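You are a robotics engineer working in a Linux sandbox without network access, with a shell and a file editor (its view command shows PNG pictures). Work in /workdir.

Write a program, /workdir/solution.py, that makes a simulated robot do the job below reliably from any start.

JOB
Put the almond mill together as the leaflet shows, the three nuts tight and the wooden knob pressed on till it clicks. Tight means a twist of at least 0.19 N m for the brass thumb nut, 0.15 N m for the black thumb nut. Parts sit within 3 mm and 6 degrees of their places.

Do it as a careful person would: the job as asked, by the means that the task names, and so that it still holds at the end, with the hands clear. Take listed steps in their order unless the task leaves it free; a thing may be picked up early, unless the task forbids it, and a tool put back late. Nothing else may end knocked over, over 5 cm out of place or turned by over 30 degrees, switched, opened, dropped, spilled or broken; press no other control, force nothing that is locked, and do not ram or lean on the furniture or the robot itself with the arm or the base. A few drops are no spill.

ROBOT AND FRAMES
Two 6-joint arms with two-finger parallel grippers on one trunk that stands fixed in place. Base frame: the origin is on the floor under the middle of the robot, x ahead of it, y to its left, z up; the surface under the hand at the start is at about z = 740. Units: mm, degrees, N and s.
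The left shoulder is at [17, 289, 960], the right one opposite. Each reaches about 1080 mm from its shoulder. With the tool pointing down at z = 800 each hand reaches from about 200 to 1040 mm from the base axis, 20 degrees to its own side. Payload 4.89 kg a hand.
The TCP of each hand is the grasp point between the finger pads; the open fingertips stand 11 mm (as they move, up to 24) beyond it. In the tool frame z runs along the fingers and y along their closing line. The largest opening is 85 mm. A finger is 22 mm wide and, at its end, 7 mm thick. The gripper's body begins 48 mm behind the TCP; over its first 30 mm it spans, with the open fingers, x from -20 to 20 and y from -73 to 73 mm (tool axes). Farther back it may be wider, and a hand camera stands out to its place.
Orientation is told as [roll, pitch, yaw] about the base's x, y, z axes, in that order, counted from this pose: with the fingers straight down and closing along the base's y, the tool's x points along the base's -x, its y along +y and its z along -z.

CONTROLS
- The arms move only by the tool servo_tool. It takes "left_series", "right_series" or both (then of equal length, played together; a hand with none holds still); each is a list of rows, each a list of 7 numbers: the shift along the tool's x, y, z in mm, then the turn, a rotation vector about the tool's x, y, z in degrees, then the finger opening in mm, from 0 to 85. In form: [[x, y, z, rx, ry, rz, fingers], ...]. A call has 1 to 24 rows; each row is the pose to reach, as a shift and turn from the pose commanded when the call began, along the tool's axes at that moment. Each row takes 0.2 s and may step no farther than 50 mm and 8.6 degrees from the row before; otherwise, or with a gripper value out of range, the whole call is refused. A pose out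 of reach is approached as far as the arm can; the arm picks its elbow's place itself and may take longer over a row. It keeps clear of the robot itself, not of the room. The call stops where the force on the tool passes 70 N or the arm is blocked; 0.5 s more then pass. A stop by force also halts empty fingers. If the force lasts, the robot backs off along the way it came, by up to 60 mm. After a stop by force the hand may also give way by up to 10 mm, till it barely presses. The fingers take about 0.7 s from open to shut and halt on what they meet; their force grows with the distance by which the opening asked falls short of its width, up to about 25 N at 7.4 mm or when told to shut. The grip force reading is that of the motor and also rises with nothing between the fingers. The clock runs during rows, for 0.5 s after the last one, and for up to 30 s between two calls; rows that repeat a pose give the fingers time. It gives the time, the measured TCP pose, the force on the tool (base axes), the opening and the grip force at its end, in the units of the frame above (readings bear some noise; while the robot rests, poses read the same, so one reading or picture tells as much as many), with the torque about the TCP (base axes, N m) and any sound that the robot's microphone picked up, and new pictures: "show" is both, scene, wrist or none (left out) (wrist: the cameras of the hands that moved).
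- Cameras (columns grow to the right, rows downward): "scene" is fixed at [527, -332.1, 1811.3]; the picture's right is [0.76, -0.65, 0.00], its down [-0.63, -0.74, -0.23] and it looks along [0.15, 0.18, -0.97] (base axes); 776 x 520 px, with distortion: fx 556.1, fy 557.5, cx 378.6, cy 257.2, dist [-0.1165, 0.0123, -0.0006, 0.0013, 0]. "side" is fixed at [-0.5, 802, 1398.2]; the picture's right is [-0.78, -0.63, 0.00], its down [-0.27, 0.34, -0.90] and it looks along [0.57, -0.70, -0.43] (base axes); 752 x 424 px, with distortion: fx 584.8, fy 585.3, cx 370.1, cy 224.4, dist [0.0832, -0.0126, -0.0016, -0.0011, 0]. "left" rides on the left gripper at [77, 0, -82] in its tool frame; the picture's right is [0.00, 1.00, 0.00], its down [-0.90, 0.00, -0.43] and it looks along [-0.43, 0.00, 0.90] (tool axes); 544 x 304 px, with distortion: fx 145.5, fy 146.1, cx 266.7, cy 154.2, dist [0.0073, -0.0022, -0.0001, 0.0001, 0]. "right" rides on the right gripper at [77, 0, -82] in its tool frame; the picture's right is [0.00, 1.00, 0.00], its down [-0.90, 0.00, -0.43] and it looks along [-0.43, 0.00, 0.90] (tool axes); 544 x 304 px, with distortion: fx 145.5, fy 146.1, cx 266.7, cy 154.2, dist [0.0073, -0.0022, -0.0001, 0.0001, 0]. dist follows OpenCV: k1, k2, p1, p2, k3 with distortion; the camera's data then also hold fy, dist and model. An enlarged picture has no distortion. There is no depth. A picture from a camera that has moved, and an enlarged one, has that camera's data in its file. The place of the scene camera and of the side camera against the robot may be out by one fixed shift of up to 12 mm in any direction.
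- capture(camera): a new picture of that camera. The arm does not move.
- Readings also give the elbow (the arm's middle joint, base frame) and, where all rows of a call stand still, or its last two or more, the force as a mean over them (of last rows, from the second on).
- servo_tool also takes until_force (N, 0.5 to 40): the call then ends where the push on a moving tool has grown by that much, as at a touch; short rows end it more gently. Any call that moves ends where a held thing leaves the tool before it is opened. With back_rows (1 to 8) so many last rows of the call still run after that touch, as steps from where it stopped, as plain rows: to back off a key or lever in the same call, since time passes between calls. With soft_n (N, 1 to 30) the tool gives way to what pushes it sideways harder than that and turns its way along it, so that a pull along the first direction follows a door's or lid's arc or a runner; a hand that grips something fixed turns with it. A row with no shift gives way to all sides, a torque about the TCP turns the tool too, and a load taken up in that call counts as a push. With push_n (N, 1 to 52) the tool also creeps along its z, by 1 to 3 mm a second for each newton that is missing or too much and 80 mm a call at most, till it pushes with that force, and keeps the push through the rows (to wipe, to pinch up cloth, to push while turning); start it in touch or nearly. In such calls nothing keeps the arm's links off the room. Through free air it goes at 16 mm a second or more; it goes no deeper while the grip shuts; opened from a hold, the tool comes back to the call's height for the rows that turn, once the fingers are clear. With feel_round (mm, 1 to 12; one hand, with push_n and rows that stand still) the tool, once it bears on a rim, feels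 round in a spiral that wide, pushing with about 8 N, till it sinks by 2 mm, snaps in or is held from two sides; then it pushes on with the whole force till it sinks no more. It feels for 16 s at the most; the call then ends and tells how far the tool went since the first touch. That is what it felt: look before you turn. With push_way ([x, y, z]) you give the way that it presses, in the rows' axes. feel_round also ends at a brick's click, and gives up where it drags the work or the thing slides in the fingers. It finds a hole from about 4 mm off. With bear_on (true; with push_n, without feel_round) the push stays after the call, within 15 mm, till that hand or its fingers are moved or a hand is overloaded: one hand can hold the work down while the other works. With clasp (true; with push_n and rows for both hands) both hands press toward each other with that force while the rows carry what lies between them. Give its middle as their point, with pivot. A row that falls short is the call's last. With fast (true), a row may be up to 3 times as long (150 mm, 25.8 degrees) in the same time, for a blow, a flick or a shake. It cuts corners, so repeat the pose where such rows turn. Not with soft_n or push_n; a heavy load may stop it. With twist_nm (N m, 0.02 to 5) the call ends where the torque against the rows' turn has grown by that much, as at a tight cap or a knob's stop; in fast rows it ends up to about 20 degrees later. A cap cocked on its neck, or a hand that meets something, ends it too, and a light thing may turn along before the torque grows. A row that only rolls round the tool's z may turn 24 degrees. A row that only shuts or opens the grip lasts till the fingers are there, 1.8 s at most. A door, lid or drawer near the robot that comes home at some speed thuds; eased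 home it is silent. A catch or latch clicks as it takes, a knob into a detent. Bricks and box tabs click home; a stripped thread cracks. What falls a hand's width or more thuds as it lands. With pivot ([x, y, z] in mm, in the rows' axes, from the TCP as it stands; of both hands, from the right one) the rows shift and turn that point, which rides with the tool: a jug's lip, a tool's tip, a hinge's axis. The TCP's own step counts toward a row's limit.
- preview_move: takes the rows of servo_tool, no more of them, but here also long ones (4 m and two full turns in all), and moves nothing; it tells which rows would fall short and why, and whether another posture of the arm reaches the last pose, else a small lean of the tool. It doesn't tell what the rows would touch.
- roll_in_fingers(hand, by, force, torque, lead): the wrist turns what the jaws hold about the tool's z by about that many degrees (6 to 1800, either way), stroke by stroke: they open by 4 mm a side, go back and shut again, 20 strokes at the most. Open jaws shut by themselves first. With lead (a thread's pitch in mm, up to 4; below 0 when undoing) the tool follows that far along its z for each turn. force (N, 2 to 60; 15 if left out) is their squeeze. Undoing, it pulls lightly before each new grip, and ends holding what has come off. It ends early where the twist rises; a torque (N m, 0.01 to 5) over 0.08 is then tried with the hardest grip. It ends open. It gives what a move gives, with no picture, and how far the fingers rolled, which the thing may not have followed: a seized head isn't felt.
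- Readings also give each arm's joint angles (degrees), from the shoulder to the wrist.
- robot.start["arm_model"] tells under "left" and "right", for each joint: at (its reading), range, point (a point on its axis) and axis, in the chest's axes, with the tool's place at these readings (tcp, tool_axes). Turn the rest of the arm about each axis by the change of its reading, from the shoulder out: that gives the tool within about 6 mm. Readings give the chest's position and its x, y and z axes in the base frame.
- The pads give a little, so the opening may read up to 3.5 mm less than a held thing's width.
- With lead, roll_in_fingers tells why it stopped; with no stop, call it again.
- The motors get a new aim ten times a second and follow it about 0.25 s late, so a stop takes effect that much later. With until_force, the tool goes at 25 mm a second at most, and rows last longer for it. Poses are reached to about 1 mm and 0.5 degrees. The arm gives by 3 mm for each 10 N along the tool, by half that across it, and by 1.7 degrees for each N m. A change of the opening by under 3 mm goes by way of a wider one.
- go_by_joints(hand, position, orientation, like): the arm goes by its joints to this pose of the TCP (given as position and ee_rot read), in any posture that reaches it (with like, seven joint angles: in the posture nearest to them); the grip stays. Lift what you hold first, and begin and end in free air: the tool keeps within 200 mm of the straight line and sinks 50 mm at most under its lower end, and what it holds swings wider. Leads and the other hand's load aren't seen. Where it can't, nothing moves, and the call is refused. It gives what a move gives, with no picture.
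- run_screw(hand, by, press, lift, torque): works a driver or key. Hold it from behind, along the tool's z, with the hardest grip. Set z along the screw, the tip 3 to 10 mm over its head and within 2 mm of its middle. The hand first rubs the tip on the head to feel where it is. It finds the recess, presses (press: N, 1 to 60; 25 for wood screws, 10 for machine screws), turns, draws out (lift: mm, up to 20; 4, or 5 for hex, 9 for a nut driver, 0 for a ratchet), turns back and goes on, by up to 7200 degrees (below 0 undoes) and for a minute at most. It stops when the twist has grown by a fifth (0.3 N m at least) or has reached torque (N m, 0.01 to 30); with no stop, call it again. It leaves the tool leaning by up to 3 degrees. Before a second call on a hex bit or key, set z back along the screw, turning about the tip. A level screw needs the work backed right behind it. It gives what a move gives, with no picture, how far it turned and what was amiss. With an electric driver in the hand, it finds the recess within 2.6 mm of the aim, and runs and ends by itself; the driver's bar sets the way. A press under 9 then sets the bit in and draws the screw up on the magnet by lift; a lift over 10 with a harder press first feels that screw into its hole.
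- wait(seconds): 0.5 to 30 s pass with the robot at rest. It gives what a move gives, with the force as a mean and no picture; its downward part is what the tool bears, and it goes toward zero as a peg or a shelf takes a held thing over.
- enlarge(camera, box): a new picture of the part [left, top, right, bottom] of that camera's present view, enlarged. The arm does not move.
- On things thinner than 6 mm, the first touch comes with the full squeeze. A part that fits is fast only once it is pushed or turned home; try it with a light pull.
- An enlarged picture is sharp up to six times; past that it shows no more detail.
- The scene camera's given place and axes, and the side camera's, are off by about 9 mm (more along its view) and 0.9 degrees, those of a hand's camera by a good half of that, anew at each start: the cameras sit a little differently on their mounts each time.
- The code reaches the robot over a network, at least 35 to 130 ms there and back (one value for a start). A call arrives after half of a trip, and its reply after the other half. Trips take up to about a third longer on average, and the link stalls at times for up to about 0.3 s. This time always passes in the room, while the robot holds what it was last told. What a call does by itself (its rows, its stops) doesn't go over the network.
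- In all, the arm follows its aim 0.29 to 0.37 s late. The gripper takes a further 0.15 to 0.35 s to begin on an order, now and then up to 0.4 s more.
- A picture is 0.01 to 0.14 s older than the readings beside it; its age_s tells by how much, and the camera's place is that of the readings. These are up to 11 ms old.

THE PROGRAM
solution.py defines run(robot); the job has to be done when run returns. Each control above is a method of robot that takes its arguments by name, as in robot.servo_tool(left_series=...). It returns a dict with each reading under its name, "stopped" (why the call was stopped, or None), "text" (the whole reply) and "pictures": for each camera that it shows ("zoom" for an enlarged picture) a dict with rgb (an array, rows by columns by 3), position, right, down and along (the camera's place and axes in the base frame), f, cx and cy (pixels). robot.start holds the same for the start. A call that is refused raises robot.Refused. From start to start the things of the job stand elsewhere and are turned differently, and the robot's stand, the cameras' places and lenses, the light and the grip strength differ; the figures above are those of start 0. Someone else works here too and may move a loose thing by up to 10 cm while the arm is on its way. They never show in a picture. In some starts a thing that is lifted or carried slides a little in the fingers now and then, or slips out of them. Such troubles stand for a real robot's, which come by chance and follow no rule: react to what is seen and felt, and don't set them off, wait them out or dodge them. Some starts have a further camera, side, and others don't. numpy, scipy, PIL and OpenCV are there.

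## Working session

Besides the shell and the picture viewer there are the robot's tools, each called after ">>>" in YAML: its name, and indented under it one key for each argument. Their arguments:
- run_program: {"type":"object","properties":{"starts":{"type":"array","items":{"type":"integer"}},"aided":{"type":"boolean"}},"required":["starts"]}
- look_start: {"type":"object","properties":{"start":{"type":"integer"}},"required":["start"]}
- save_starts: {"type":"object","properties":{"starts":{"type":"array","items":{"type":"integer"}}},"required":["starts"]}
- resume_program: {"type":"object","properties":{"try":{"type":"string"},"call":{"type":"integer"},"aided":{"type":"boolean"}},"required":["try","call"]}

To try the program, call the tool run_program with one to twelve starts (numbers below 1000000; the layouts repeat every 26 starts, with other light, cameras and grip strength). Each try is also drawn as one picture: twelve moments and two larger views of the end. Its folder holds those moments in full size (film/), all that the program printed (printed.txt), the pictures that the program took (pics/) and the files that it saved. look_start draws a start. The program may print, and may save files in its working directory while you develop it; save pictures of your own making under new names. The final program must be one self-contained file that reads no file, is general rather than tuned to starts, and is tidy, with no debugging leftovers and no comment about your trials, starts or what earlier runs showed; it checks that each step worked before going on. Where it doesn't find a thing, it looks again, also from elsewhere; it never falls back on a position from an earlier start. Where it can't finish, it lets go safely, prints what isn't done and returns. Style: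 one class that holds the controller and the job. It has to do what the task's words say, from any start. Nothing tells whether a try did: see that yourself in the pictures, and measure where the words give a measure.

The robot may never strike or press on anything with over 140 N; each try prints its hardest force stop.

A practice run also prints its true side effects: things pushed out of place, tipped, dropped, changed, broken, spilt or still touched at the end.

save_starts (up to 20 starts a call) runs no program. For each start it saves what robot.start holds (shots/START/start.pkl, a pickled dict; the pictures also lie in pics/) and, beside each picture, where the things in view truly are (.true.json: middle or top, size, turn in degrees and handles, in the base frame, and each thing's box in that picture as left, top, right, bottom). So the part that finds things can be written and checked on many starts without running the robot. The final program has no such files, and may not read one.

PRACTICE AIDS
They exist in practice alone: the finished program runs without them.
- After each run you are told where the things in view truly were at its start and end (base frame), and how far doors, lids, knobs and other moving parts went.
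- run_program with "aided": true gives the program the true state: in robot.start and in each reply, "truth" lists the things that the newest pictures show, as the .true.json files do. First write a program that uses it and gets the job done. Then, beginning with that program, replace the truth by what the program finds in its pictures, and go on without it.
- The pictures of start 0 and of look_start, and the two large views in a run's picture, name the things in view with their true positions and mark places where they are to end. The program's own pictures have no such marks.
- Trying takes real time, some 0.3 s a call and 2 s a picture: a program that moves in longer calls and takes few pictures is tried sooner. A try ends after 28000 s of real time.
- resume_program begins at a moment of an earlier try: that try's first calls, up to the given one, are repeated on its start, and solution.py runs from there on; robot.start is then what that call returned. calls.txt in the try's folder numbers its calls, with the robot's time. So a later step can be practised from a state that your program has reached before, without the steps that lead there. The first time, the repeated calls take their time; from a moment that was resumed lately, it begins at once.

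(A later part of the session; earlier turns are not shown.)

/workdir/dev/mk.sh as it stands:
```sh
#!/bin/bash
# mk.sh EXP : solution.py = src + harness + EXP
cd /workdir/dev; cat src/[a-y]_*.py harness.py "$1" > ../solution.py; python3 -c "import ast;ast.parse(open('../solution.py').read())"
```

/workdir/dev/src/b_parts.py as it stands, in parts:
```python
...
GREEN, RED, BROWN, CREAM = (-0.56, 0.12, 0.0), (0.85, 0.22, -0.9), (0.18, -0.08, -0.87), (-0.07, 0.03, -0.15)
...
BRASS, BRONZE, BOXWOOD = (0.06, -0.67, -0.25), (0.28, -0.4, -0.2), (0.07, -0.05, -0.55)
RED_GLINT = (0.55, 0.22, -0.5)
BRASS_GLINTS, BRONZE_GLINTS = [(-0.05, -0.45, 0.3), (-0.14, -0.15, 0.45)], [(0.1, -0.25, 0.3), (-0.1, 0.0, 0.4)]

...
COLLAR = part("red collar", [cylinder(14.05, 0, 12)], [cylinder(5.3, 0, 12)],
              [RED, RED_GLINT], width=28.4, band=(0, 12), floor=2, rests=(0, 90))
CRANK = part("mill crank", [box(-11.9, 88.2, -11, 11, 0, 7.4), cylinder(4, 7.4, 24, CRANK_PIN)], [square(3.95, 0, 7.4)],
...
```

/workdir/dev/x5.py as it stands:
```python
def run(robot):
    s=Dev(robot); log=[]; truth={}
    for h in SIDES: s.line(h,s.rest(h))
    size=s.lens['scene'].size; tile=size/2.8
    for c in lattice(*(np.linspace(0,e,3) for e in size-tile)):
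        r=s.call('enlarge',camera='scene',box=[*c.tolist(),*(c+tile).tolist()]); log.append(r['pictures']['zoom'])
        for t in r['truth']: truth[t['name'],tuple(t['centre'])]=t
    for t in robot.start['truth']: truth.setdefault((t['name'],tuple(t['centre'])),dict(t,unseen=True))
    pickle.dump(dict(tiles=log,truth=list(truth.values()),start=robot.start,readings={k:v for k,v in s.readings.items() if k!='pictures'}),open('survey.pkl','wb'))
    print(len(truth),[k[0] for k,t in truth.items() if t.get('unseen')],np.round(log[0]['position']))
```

View /workdir/dev/a.png

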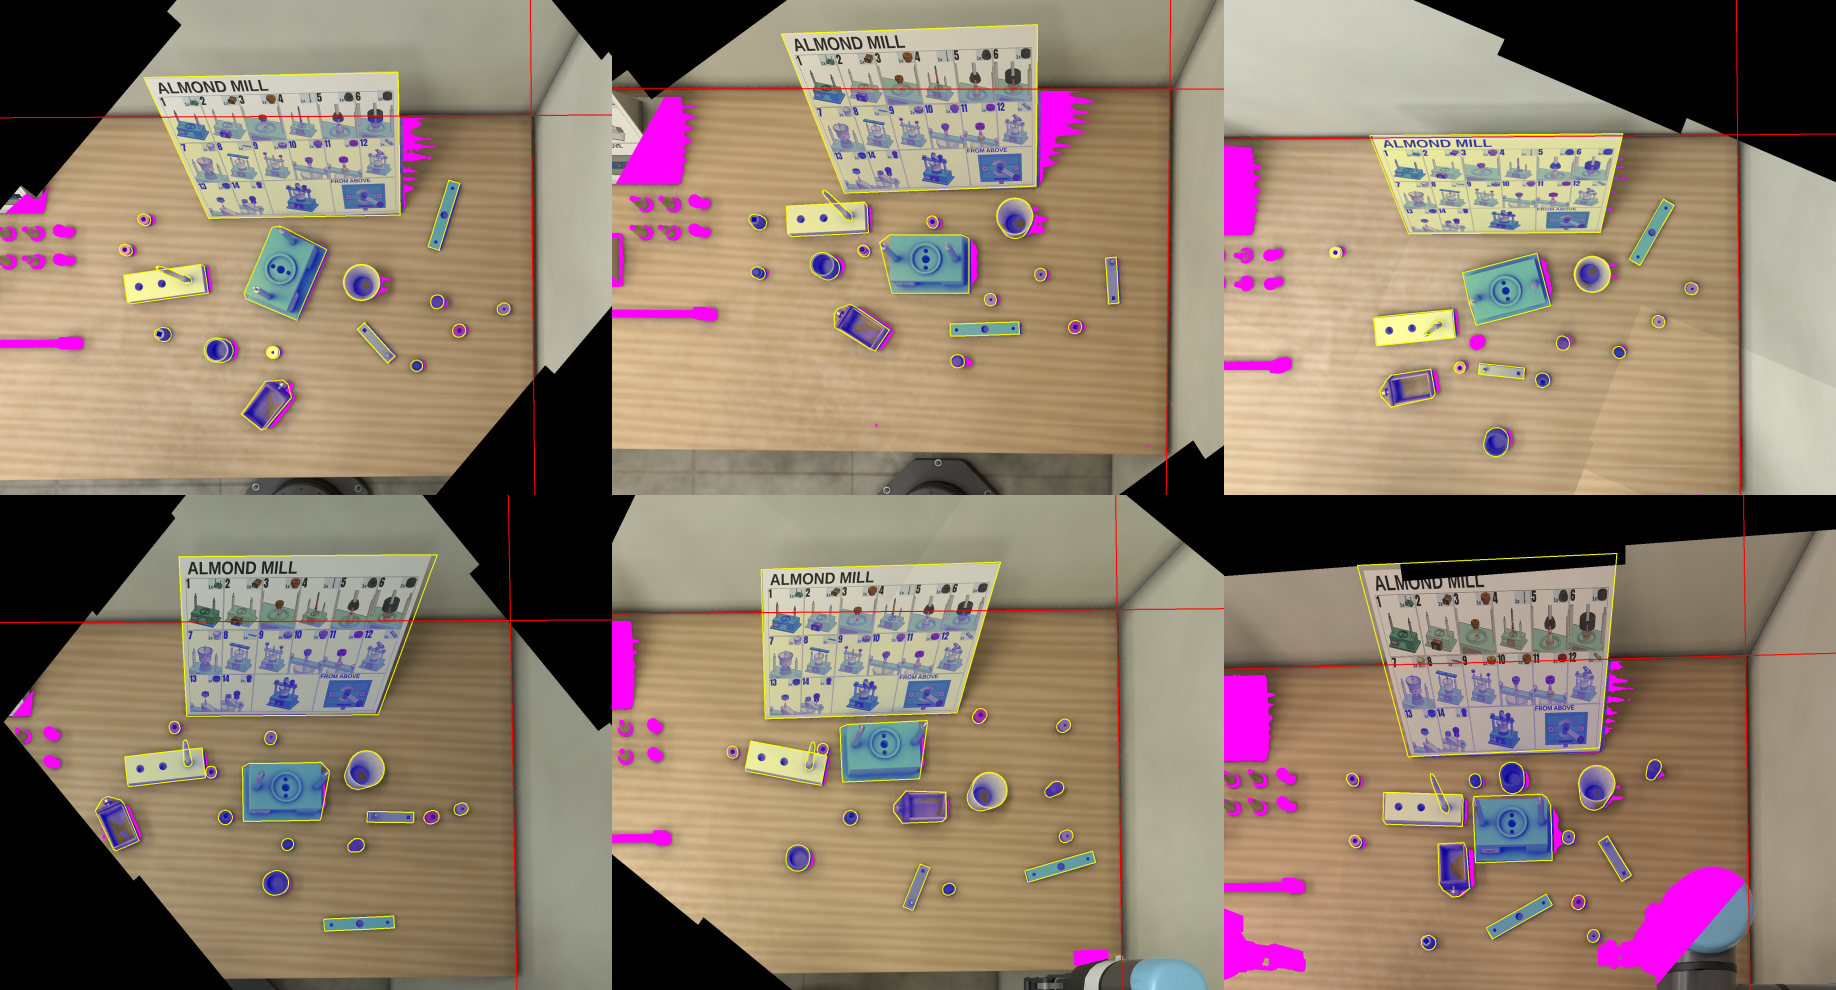

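```bash
cd /workdir/dev
python3 - <<'E'
p='src/b_parts.py'; s=open(p).read()
s=s.replace("[RED], width","[RED, RED_GLINT], width").replace("BRASS_GLINTS, BRONZE_GLINTS =","RED_GLINT = (0.55, 0.22, -0.5)\nBRASS_GLINTS, BRONZE_GLINTS =")
open(p,'w').write(s)
E
./mk.sh x5.py; python3 -m cProfile -s cumtime t2.py 9 | head -40 | cut -c1-130
```

```text
9 1.6 28.4s 16 leaf [832. -68. 740.] 0.4 0.52 missing [] []
         3044407 function calls (3028171 primitive calls) in 29.722 seconds

   Ordered by: cumulative time

   ncalls  tottime  percall  cumtime  percall filename:lineno(function)
    512/1    0.046    0.000   29.724   29.724 {built-in method builtins.exec}
        1    0.022    0.022   29.724   29.724 t2.py:1(<module>)
        1    0.010    0.010   26.583   26.583 <string>:640(find_parts)
      326    0.245    0.001   26.325    0.081 <string>:593(recognise)
      561    0.062    0.000   19.297    0.034 <string>:577(lay_on)
     1122    3.426    0.003   10.728    0.010 <string>:403(search)
     1122    0.169    0.000    7.395    0.007 <string>:384(edges_seen)
     1122    1.822    0.002    6.032    0.005 <string>:372(hidden)
     6288    0.646    0.000    5.910    0.001 <string>:553(best_cover)
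    32907    4.247    0.000    4.247    0.000 <string>:361(project)
       71    0.005    0.000    2.906    0.041 __init__.py:1(<module>)
     1143    1.062    0.001    2.896    0.003 <string>:125(inside)
     6288    2.352    0.000    2.352    0.000 {matchTemplate}
     7732    0.074    0.000    1.895    0.000 <string>:366(sample)
    82594    1.688    0.000    1.688    0.000 {method 'reduce' of 'numpy.ufunc' objects}
    65960    1.631    0.000    1.662    0.000 <string>:60(apply)
     7732    1.589    0.000    1.589    0.000 {remap}
        1    0.000    0.000    1.255    1.255 <string>:1(<module>)
     8854    0.148    0.000    1.154    0.000 <string>:396(edge_pixels)
    628/4    0.005    0.000    1.113    0.278 <frozen importlib._bootstrap>:1349(_find_and_load)
    626/4    0.004    0.000    1.112    0.278 <frozen importlib._bootstrap>:1304(_find_and_load_unlocked)
    599/5    0.003    0.000    1.111    0.222 <frozen importlib._bootstrap>:911(_load_unlocked)
    489/5    0.002    0.000    1.111    0.222 <frozen importlib._bootstrap_external>:1017(exec_module)
  1471/10    0.003    0.000    1.105    0.111 <frozen importlib._bootstrap>:480(_call_with_frames_removed)
    14017    0.272    0.000    1.052    0.000 <string>:567(turned)
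     3286    0.731    0.000    0.973    0.000 <string>:115(gap)
     3444    0.035    0.000    0.864    0.000 fromnumeric.py:89(_wrapreduction_any_all)
     2292    0.016    0.000    0.832    0.000 fromnumeric.py:2589(all)
        1    0.234    0.234    0.815    0.815 <string>:464(make_map)
     6288    0.124    0.000    0.750    0.000 _arraypad_impl.py:544(pad)
    26499    0.080    0.000    0.704    0.000 <string>:67(length)
       10    0.288    0.029    0.662    0.066 <string>:346(make_view)
     4930    0.211    0.000    0.658    0.000 <string>:182(flanks)
     7465    0.044    0.000    0.631    0.000 <string>:490(outline)
```

```bash
cd /workdir/dev; ls; wc -l src/*
```

```text
a.png
b.png
base.py
body.pkl
c.png
cal0.py
cal1.py
col0.py
d.png
dims.py
dims2.py
e1.py
e2.py
e3.py
fake.py
g0.png
g1.png
geo.py
harness.py
ld.py
leaf.png
leaf_a.png
leaf_b.png
leaf_c.png
m.py
mk.sh
mosaic.py
room0.py
shapes0.py
src
src_v0
sv.py
t0.py
t1.py
t2.py
u.py
x1.py
x2.py
x3.py
x4.py
x5.py
xlib.py
  199 src/a_geo.py
  141 src/b_parts.py
  117 src/c_vision.py
  210 src/d_survey.py
  444 src/e_ctrl.py
  346 src/g_job.py
 1457 total
```

```bash
cd /workdir/dev; cat src/a_geo.py src/b_parts.py
```

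```text
"""Puts the almond mill together in the leaflet's order. Units: mm, degrees, N."""

from functools import lru_cache
from itertools import product
from types import SimpleNamespace as Rec

import cv2
import numpy as np
from scipy.optimize import least_squares
from scipy.spatial.distance import cdist
from scipy.spatial.transform import Rotation

# ---------------------------------------------------------------- poses


def pose(xyz=(0, 0, 0), yaw=0.0, pitch=0.0, roll=0.0):
    """A 4 x 4 pose: turned about x, then y, then z, then shifted."""
    m = shift(*xyz)
    m[:3, :3] = Rotation.from_euler("xyz", [roll, pitch, yaw], degrees=True).as_matrix()
    return m


def shift(x=0.0, y=0.0, z=0.0):
    m = np.eye(4)
    m[:3, 3] = x, y, z
    return m


def twist(v):
    """The pose of a shift and a rotation vector."""
    m = shift(*v[:3])
    m[:3, :3] = cv2.Rodrigues(np.radians(np.array(v[3:6], float)))[0]
    return m


def untwist(m):
    return np.r_[m[:3, 3], Rotation.from_matrix(m[:3, :3]).as_rotvec(degrees=True)]


def spin(angle):
    return twist([0, 0, 0, 0, 0, angle])


def nudged(m, v):
    """m turned about its own origin and shifted, both along the outer frame's axes."""
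    return shift(*m[:3, 3]) @ twist(v) @ shift(*-m[:3, 3]) @ m


def raised(m, height):
    return shift(z=height) @ m


def inv(m):
    out = np.eye(4)
    out[:3, :3] = m[:3, :3].T
    out[:3, 3] = -m[:3, :3].T @ m[:3, 3]
    return out


def apply(m, points):
    """The points carried by one pose, or by each of a stack of poses."""
    if m.ndim == 3:
        return points @ m[:, :3, :3].transpose(0, 2, 1) + m[:, None, :3, 3]
    return np.asarray(points, float) @ m[:3, :3].T + m[:3, 3]


def length(v):
    return np.linalg.norm(v, axis=-1)


def unit(v):
    return v / np.maximum(length(v), 1e-9)[..., None]


def wrap(angle, period=360.0):
    return (angle + period / 2) % period - period / 2


def bearing(v):
    return np.degrees(np.arctan2(v[1], v[0]))


def lattice(*axes):
    return np.stack(np.meshgrid(*axes, indexing="ij"), -1).reshape(-1, len(axes))


def span(reach, step):
    """Even steps from -reach to reach, zero among them."""
    n = int(np.ceil(reach / step))
    return np.linspace(-reach, reach, 2 * n + 1)


# ---------------------------------------------------------------- shapes


def lathe(*profile, x=0.0, y=0.0):
    """A solid of revolution about z from (radius, height) pairs."""
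    r, z = np.array(profile, float).T
    return Rec(r=r, z=z, lo=np.array([-r.max(), -r.max(), z[0]]), hi=np.array([r.max(), r.max(), z[-1]]),
               at=shift(x, y))


def cylinder(radius, z0, z1, x=0.0, y=0.0):
    return lathe((radius, z0), (radius, z1), x=x, y=y)


def box(x0, x1, y0, y1, z0, z1, at=shift()):
    return Rec(r=None, lo=np.array([x0, y0, z0], float), hi=np.array([x1, y1, z1], float), at=at)


def square(half, z0, z1):
    return box(-half, half, -half, half, z0, z1)


def gap(solid, points):
    """A lower bound of the points' distances from the solid, below zero inside it."""
    x, y, z = np.moveaxis((points - solid.at[:3, 3]) @ solid.at[:3, :3], -1, 0)
    ends = np.maximum(solid.lo[2] - z, z - solid.hi[2])
    if solid.r is not None:
        return np.maximum(ends, np.sqrt(x * x + y * y) - np.interp(z, solid.z, solid.r))
    sides = np.maximum(np.maximum(solid.lo[0] - x, x - solid.hi[0]), np.maximum(solid.lo[1] - y, y - solid.hi[1]))
    return np.maximum(ends, sides)


def inside(form, points, grow=0.0):
    hit = np.all((points > form.lo - grow) & (points < form.hi + grow), axis=-1)
    near = points[hit]
    filled = np.any([gap(solid, near) < grow for solid in form.solids], axis=0)
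    for hole in form.holes:
        filled &= gap(hole, near) > -grow
    hit[hit] = filled
    return hit


def skin(solid, step):
    """Points that cover the solid's surface."""
    counts = np.clip(np.ceil((solid.hi - solid.lo) / step).astype(int) + 1, 2, 16)
    u = lattice(*(np.linspace(-1, 1, n) for n in counts))
    u = u[abs(u).max(1) > 0.999]
    p = (solid.lo + solid.hi + u * (solid.hi - solid.lo)) / 2
    if solid.r is not None:
        p[:, :2] = unit(u[:, :2]) * (abs(u[:, :2]).max(1) * np.interp(p[:, 2], solid.z, solid.r))[:, None]
    return apply(solid.at, p)


def shape(solids, holes=(), grain=6.0):
    """Solids less holes, with points all over the solids and a ball round them."""
    points = np.vstack([skin(solid, grain) for solid in solids])
    lo, hi = points.min(0), points.max(0)
    return Rec(solids=list(solids), holes=list(holes), skin=points, lo=lo - 0.5, hi=hi + 0.5,
               middle=(lo + hi) / 2, radius=length(points - (lo + hi) / 2).max())


def rims(solid, step):
    """Points and tangents along the circles of a lathe or the twelve edges of a box."""
    runs = []
    if solid.r is None:
        for a in range(3):
            n = int(np.clip((solid.hi[a] - solid.lo[a]) / step, 5, 40))
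            axes = [(solid.lo[k], solid.hi[k]) for k in range(3)]
            axes[a] = np.linspace(solid.lo[a], solid.hi[a], n + 2)[1:-1]
            runs.append((lattice(*axes), np.tile(np.eye(3)[a], (4 * n, 1))))
    else:
        for r, z in zip(solid.r, solid.z):
            a = np.linspace(0, 2 * np.pi, int(np.clip(2 * np.pi * r / step, 20, 72)), endpoint=False)
            runs.append((np.c_[r * np.cos(a), r * np.sin(a), z + 0 * a], np.c_[-np.sin(a), np.cos(a), 0 * a]))
    return [(apply(solid.at, p), t @ solid.at[:3, :3].T) for p, t in runs]


def creases(form, step):
    """Points, tangents and outward directions along the sharp edges of the shape's surface."""
    p, t = (np.vstack(v) for v in zip(*(run for s in form.solids + form.holes for run in rims(s, step))))
    u = unit(np.cross(t, np.where(abs(t[:, 2:]) > 0.9, [1, 0, 0], [0, 0, 1])))
    a = (np.arange(24)[:, None, None] + 0.5) * np.pi / 12
    ways = np.cos(a) * u + np.sin(a) * np.cross(t, u)
    free = ~inside(form, p + 0.3 * ways)
    share = free.mean(0)
    keep = (share > 0.1) & (share < 0.9) & (abs(share - 0.5) > 0.06)
    return p[keep], t[keep], unit((ways * free[..., None]).sum(0))[keep]


def flanks(form, eye, step):
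    """Points, tangents and outward directions along the lathes' sides as seen from eye."""
    for solid in (s for s in form.solids if s.r is not None):
        e = eye - solid.at[:3, 3]
        for r0, r1, z0, z1 in zip(solid.r, solid.r[1:], solid.z, solid.z[1:]):
            slope = (r1 - r0) / (z1 - z0)
            cosine = (r0 + slope * (e[2] - z0)) / max(length(e[:2]), 1e-6)
            if abs(cosine) > 0.95 or z1 - z0 < 2:
                continue
            n = int(np.clip((z1 - z0) / step, 2, 30))
            k = (np.arange(n)[:, None] + 0.5) / n
            for a in np.arctan2(e[1], e[0]) + np.array([-1, 1]) * np.arccos(cosine):
                d = np.array([np.cos(a), np.sin(a), 0])
                along = (r1 - r0) * d + [0, 0, z1 - z0]
                yield (apply(solid.at, r0 * d + [0, 0, z0] + k * along), np.tile(unit(along), (n, 1)),
                       np.tile(unit(d - [0, 0, slope]), (n, 1)))


# ---------------------------------------------------------------- the mill's parts

POST = 62.0
CRANK_PIN = 76.3
CRANK_BEARING = -35.0
DRAWER_SEAT = pose((0, -45.3, 6), 90)
BLOCK_HOLES = (-50, 0, 50)


def part(name, solids, holes, tints, width, band, floor, rests=(0, 90, 180), turns=None, grip_x=None, step=1.5):
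    """A kind of part, standing on its origin.

    The pads take it where it is `width` wide, between the heights in `band`, and keep above `floor`:
    across its y at grip_x, else across its axis. It can lie tipped about its y by the angles in `rests`.
    `turns` is the turn that leaves it unchanged, None if any does.
    """
    form = shape(solids, holes, grain=4 * step)
    tipped = [pose(pitch=angle) for angle in rests]
    return Rec(name=name, form=form, step=step, creases=creases(form, step), tints=np.array(tints), width=width,
               band=band, floor=floor, rests=[raised(at, -apply(at, form.skin)[:, 2].min()) for at in tipped],
               turns=turns, grip_x=grip_x)


# Colours, as tints against the bench's wood.
GREEN, RED, BROWN, CREAM = (-0.56, 0.12, 0.0), (0.85, 0.22, -0.9), (0.18, -0.08, -0.87), (-0.07, 0.03, -0.15)
WHITE, STEEL, BLACK, IRON = (-0.15, 0.21, 0.42), (-0.15, 0.18, -0.1), (-0.16, 0.23, -0.8), (-0.04, 0.08, -0.85)
BRASS, BRONZE, BOXWOOD = (0.06, -0.67, -0.25), (0.28, -0.4, -0.2), (0.07, -0.05, -0.55)
RED_GLINT = (0.55, 0.22, -0.5)
BRASS_GLINTS, BRONZE_GLINTS = [(-0.05, -0.45, 0.3), (-0.14, -0.15, 0.45)], [(0.1, -0.25, 0.3), (-0.1, 0.0, 0.4)]

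BODY = part(
    "mill body",
    [box(-85, 85, -60, 60, 0, 6), box(-73.2, -28.8, -45.3, 48.2, 6, 44.5), box(28.8, 73.2, -45.3, 48.2, 6, 44.5),
     box(-28.8, 28.8, 42, 48.2, 6, 44.5), box(-75, 75, -45.1, 51.1, 44.5, 55.5), cylinder(32, 55.5, 61),
     *(cylinder(6.4, 55.5, 144, x) for x in (-POST, POST)),
     *(lathe((2.9, 144), (2.9, 162), (2, 163), x=x) for x in (-POST, POST))],
    [lathe((26.6, 55.5), (26.6, 59.5), (27.2, 61), (27.2, 80)), cylinder(8.05, 44, 55.5),
     *(cylinder(4.25, 44, 55.5, y=y) for y in (-17.5, 17.5))],
    [GREEN], width=64, band=(57, 61), floor=56.7, rests=[0], turns=360, step=3)
DRAWER = part(
    "flour drawer",
    [box(0, 83.3, -27.8, 27.8, 0, 33.3), box(-4.9, 0, -29.5, 29.5, 0, 40),
     box(-26.2, -16, -7, 7, 13.8, 27.8), box(-16, -4.9, -4, 4, 16.8, 24.8)], [box(3, 81, -25.4, 25.4, 3, 33.3)],
    [BOXWOOD, BROWN], width=55.6, band=(10, 32), floor=9, rests=(0, 90, 175.4), turns=360, grip_x=14.5, step=2.5)
BUSH = part("bronze bush", [cylinder(7.4, 0, 8), cylinder(11.8, 8, 17)], [lathe((6, 0), (5.3, 1), (5.3, 17))],
            [BRONZE, *BRONZE_GLINTS], width=23.6, band=(9, 17), floor=10.5)
SPINDLE = part(
    "mill spindle",
    [lathe((4, 0), (5, 1.5), (5, 15)), cylinder(9, 15, 19.2), square(5.04, 19.2, 37.3), cylinder(4.95, 37.3, 123.2),
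     square(3.45, 123.2, 130.3), cylinder(2.7, 130.3, 143)], [],
    [STEEL, WHITE, IRON], width=9.9, band=(92, 122), floor=85, rests=[92.9], turns=90)
CONE = part("grinding cone", [lathe((15.5, 0), (15.5, 5), (10.9, 22))], [square(5.4, 0, 22)],
            [IRON, STEEL], width=32, band=(0, 5), floor=1.3, rests=(0, 105, 180), turns=90)
RING = part("grinding ring", [cylinder(26.05, 0, 30)], [lathe((19.1, 0), (21.5, 30))],
            [IRON, STEEL], width=52.1, band=(14, 30), floor=12, step=2)
HOPPER = part("mill hopper", [lathe((29.8, 0), (29.8, 28), (38.3, 53))],
              [cylinder(26.7, 0, 8), lathe((22.1, 8), (35.7, 53))],
              [CREAM], width=76.6, band=(50, 53), floor=38, rests=(0, 81, 180), step=2.5)
BRIDGE = part("mill bridge", [box(-76, 76, -13, 13, 0, 8)],
              [cylinder(8.25, 0, 8), *(cylinder(3.7, 0, 8, x) for x in (-POST, POST))],
              [GREEN], width=26, band=(0, 8), floor=1.5, rests=[0], turns=180, grip_x=0, step=2.5)
BRASS_NUT = part("brass thumb nut", [cylinder(7.5, 0, 3.8), cylinder(12.9, 3.8, 14)], [cylinder(2.95, 0, 14)],
                 [BRASS, *BRASS_GLINTS], width=25.8, band=(4, 14), floor=4)
COLLAR = part("red collar", [cylinder(14.05, 0, 12)], [cylinder(5.3, 0, 12)],
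              [RED, RED_GLINT], width=28.4, band=(0, 12), floor=2, rests=(0, 90))
CRANK = part("mill crank", [box(-11.9, 88.2, -11, 11, 0, 7.4), cylinder(4, 7.4, 24, CRANK_PIN)], [square(3.95, 0, 7.4)],
             [STEEL, WHITE], width=22, band=(0, 7.4), floor=1.5, rests=(0, 190.7), turns=360, grip_x=8, step=2)
BLACK_NUT = part("black thumb nut", [cylinder(7.9, 0, 4.8), cylinder(12.4, 4.8, 16), lathe((9, 16), (5.8, 19))],
                 [cylinder(2.9, 0, 13)], [BLACK], width=25.6, band=(5, 16), floor=4.5)
KNOB = part("wooden knob", [lathe((11.45, 0), (11.45, 17), (14.5, 24), (14.5, 32.8), (8.5, 39))],
            [cylinder(4.2, 0, 17)], [BROWN], width=29, band=(24, 33), floor=15, rests=(0, 84, 180))
BLOCK = part("parts block", [box(-85, 85, -30, 30, 0, 20)], [cylinder(6, 5, 20, x) for x in BLOCK_HOLES],
             [WHITE], width=60, band=(0, 20), floor=2, rests=[0], turns=180, grip_x=0, step=3)
LEAFLET = part("leaflet", [box(0, 1, -213, 213, 0, 305, pose(pitch=30))], [],
               [WHITE], width=0, band=None, floor=0, rests=[0], turns=360, step=6)
KIT = [BODY, BLOCK, DRAWER, BUSH, BUSH, SPINDLE, CONE, RING, HOPPER, BRIDGE, BRASS_NUT, BRASS_NUT, COLLAR, CRANK,
       BLACK_NUT, KNOB]

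# ---------------------------------------------------------------- the robot

SIDES = {"left": 1, "right": -1}
DOWN = np.diag([-1.0, 1.0, -1.0, 1.0])
CAMERA_MOUNT = shift(77, 0, -82) @ pose(pitch=-25.44) @ spin(90)
UPPER_ARM, FOREARM, WRIST_SIDE, WRIST_AHEAD, WRIST_TO_TCP = 425.0, 392.0, 134.0, 100.0, 242.0
FULL_OPENING = 85.0


def pointing(xyz, yaw, tilt=0.0):
    """A tool pose whose fingers lean from straight down toward the heading yaw."""
    return pose(xyz, yaw, -tilt) @ DOWN


def finger_tip(opening):
    """How far the fingertips stand beyond the TCP."""
    return np.sqrt(57.5 ** 2 - (opening / 2 - 5.1) ** 2) - 32.7


@lru_cache(maxsize=None)
def gripper(opening):
    """The hand's shape in the tool frame."""
    def link(y0, z0, y1, z1, half_width, side):
        at = side @ pose((0, y0, z0), roll=bearing((y1 - y0, z1 - z0)))
        return box(-half_width, half_width, 0, np.hypot(y1 - y0, z1 - z0), -7, 7, at)

    tip, y = finger_tip(opening), opening / 2
    solids = [box(-20, 20, -42, 42, -100, -48), cylinder(38, -200, -98), box(-57, -33, -15, 15, -125, -85),
              box(64, 101, -15, 15, -119, -85), box(38, 70, -10, 10, -125, -105)]
    for side in (spin(0), spin(180)):
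        solids += [box(-11, 11, y, y + 7.5, tip - 37.5, tip, side), box(-8, 8, y + 7.5, y + 13, tip - 38, tip - 6, side),
                   box(-15, 15, y + 3, y + 31, tip - 57, tip - 38, side),
                   link(13, -58, y + 9, tip - 45, 19, side), link(59, -90, y + 24, tip - 50, 12, side)]
    return shape(solids, grain=8.0)


def arm_posture(side, base, tools):
    """For a stack of tool poses: balls that cover the arm, room left in its joints, and its last joint's turn."""
    z = tools[:, :3, 2]
    wrist = tools[:, :3, 3] - WRIST_TO_TCP * z
    w = wrist - base
    radius = length(w[:, :2])
    heading = np.arctan2(w[:, 1], w[:, 0]) + side * np.arcsin(np.minimum(WRIST_SIDE / radius, 1))
    ahead = np.c_[np.cos(heading), np.sin(heading), 0 * heading]
    left = np.c_[-np.sin(heading), np.cos(heading), 0 * heading]
    u = unit(np.cross(z, left))
    bend = wrist - WRIST_AHEAD * u
    out, up = ((bend - base) * ahead).sum(1), (bend - base)[:, 2]
    stretch = np.hypot(out, up)
    lift = np.arctan2(up, out) + np.arccos(np.clip(
        (UPPER_ARM ** 2 + stretch ** 2 - FOREARM ** 2) / (2 * UPPER_ARM * stretch), -1, 1))
    elbow = base + UPPER_ARM * (np.cos(lift)[:, None] * ahead + np.sin(lift)[:, None] * [0, 0, 1])
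    inward = -side * WRIST_SIDE * left
    links = [(base + inward, elbow + inward, 6, 58), (elbow + inward, elbow, 3, 62), (elbow, bend - inward, 8, 47),
             (bend - inward, bend, 4, 52), (bend, wrist, 3, 48), (wrist - 15 * z, wrist + 30 * z, 2, 45)]
    balls = np.stack([a + k * (b - a) for a, b, n, _ in links for k in np.linspace(0, 1, n)], 1)
    radii = np.concatenate([np.full(n, float(r)) for _, _, n, r in links])
    roll = np.degrees(np.arctan2(-(u * tools[:, :3, 1]).sum(1), -(u * tools[:, :3, 0]).sum(1)))
    room = np.array([(UPPER_ARM + FOREARM - 10 - stretch) / 4, (stretch - 190) / 4, (radius - 190) / 4,
                     (170 - abs(roll)) / 3, 60 * (0.96 - abs((z * left).sum(1)))]).min(1)
    return Rec(balls=balls, radii=radii, room=room, heading=np.degrees(heading), roll=roll)
```

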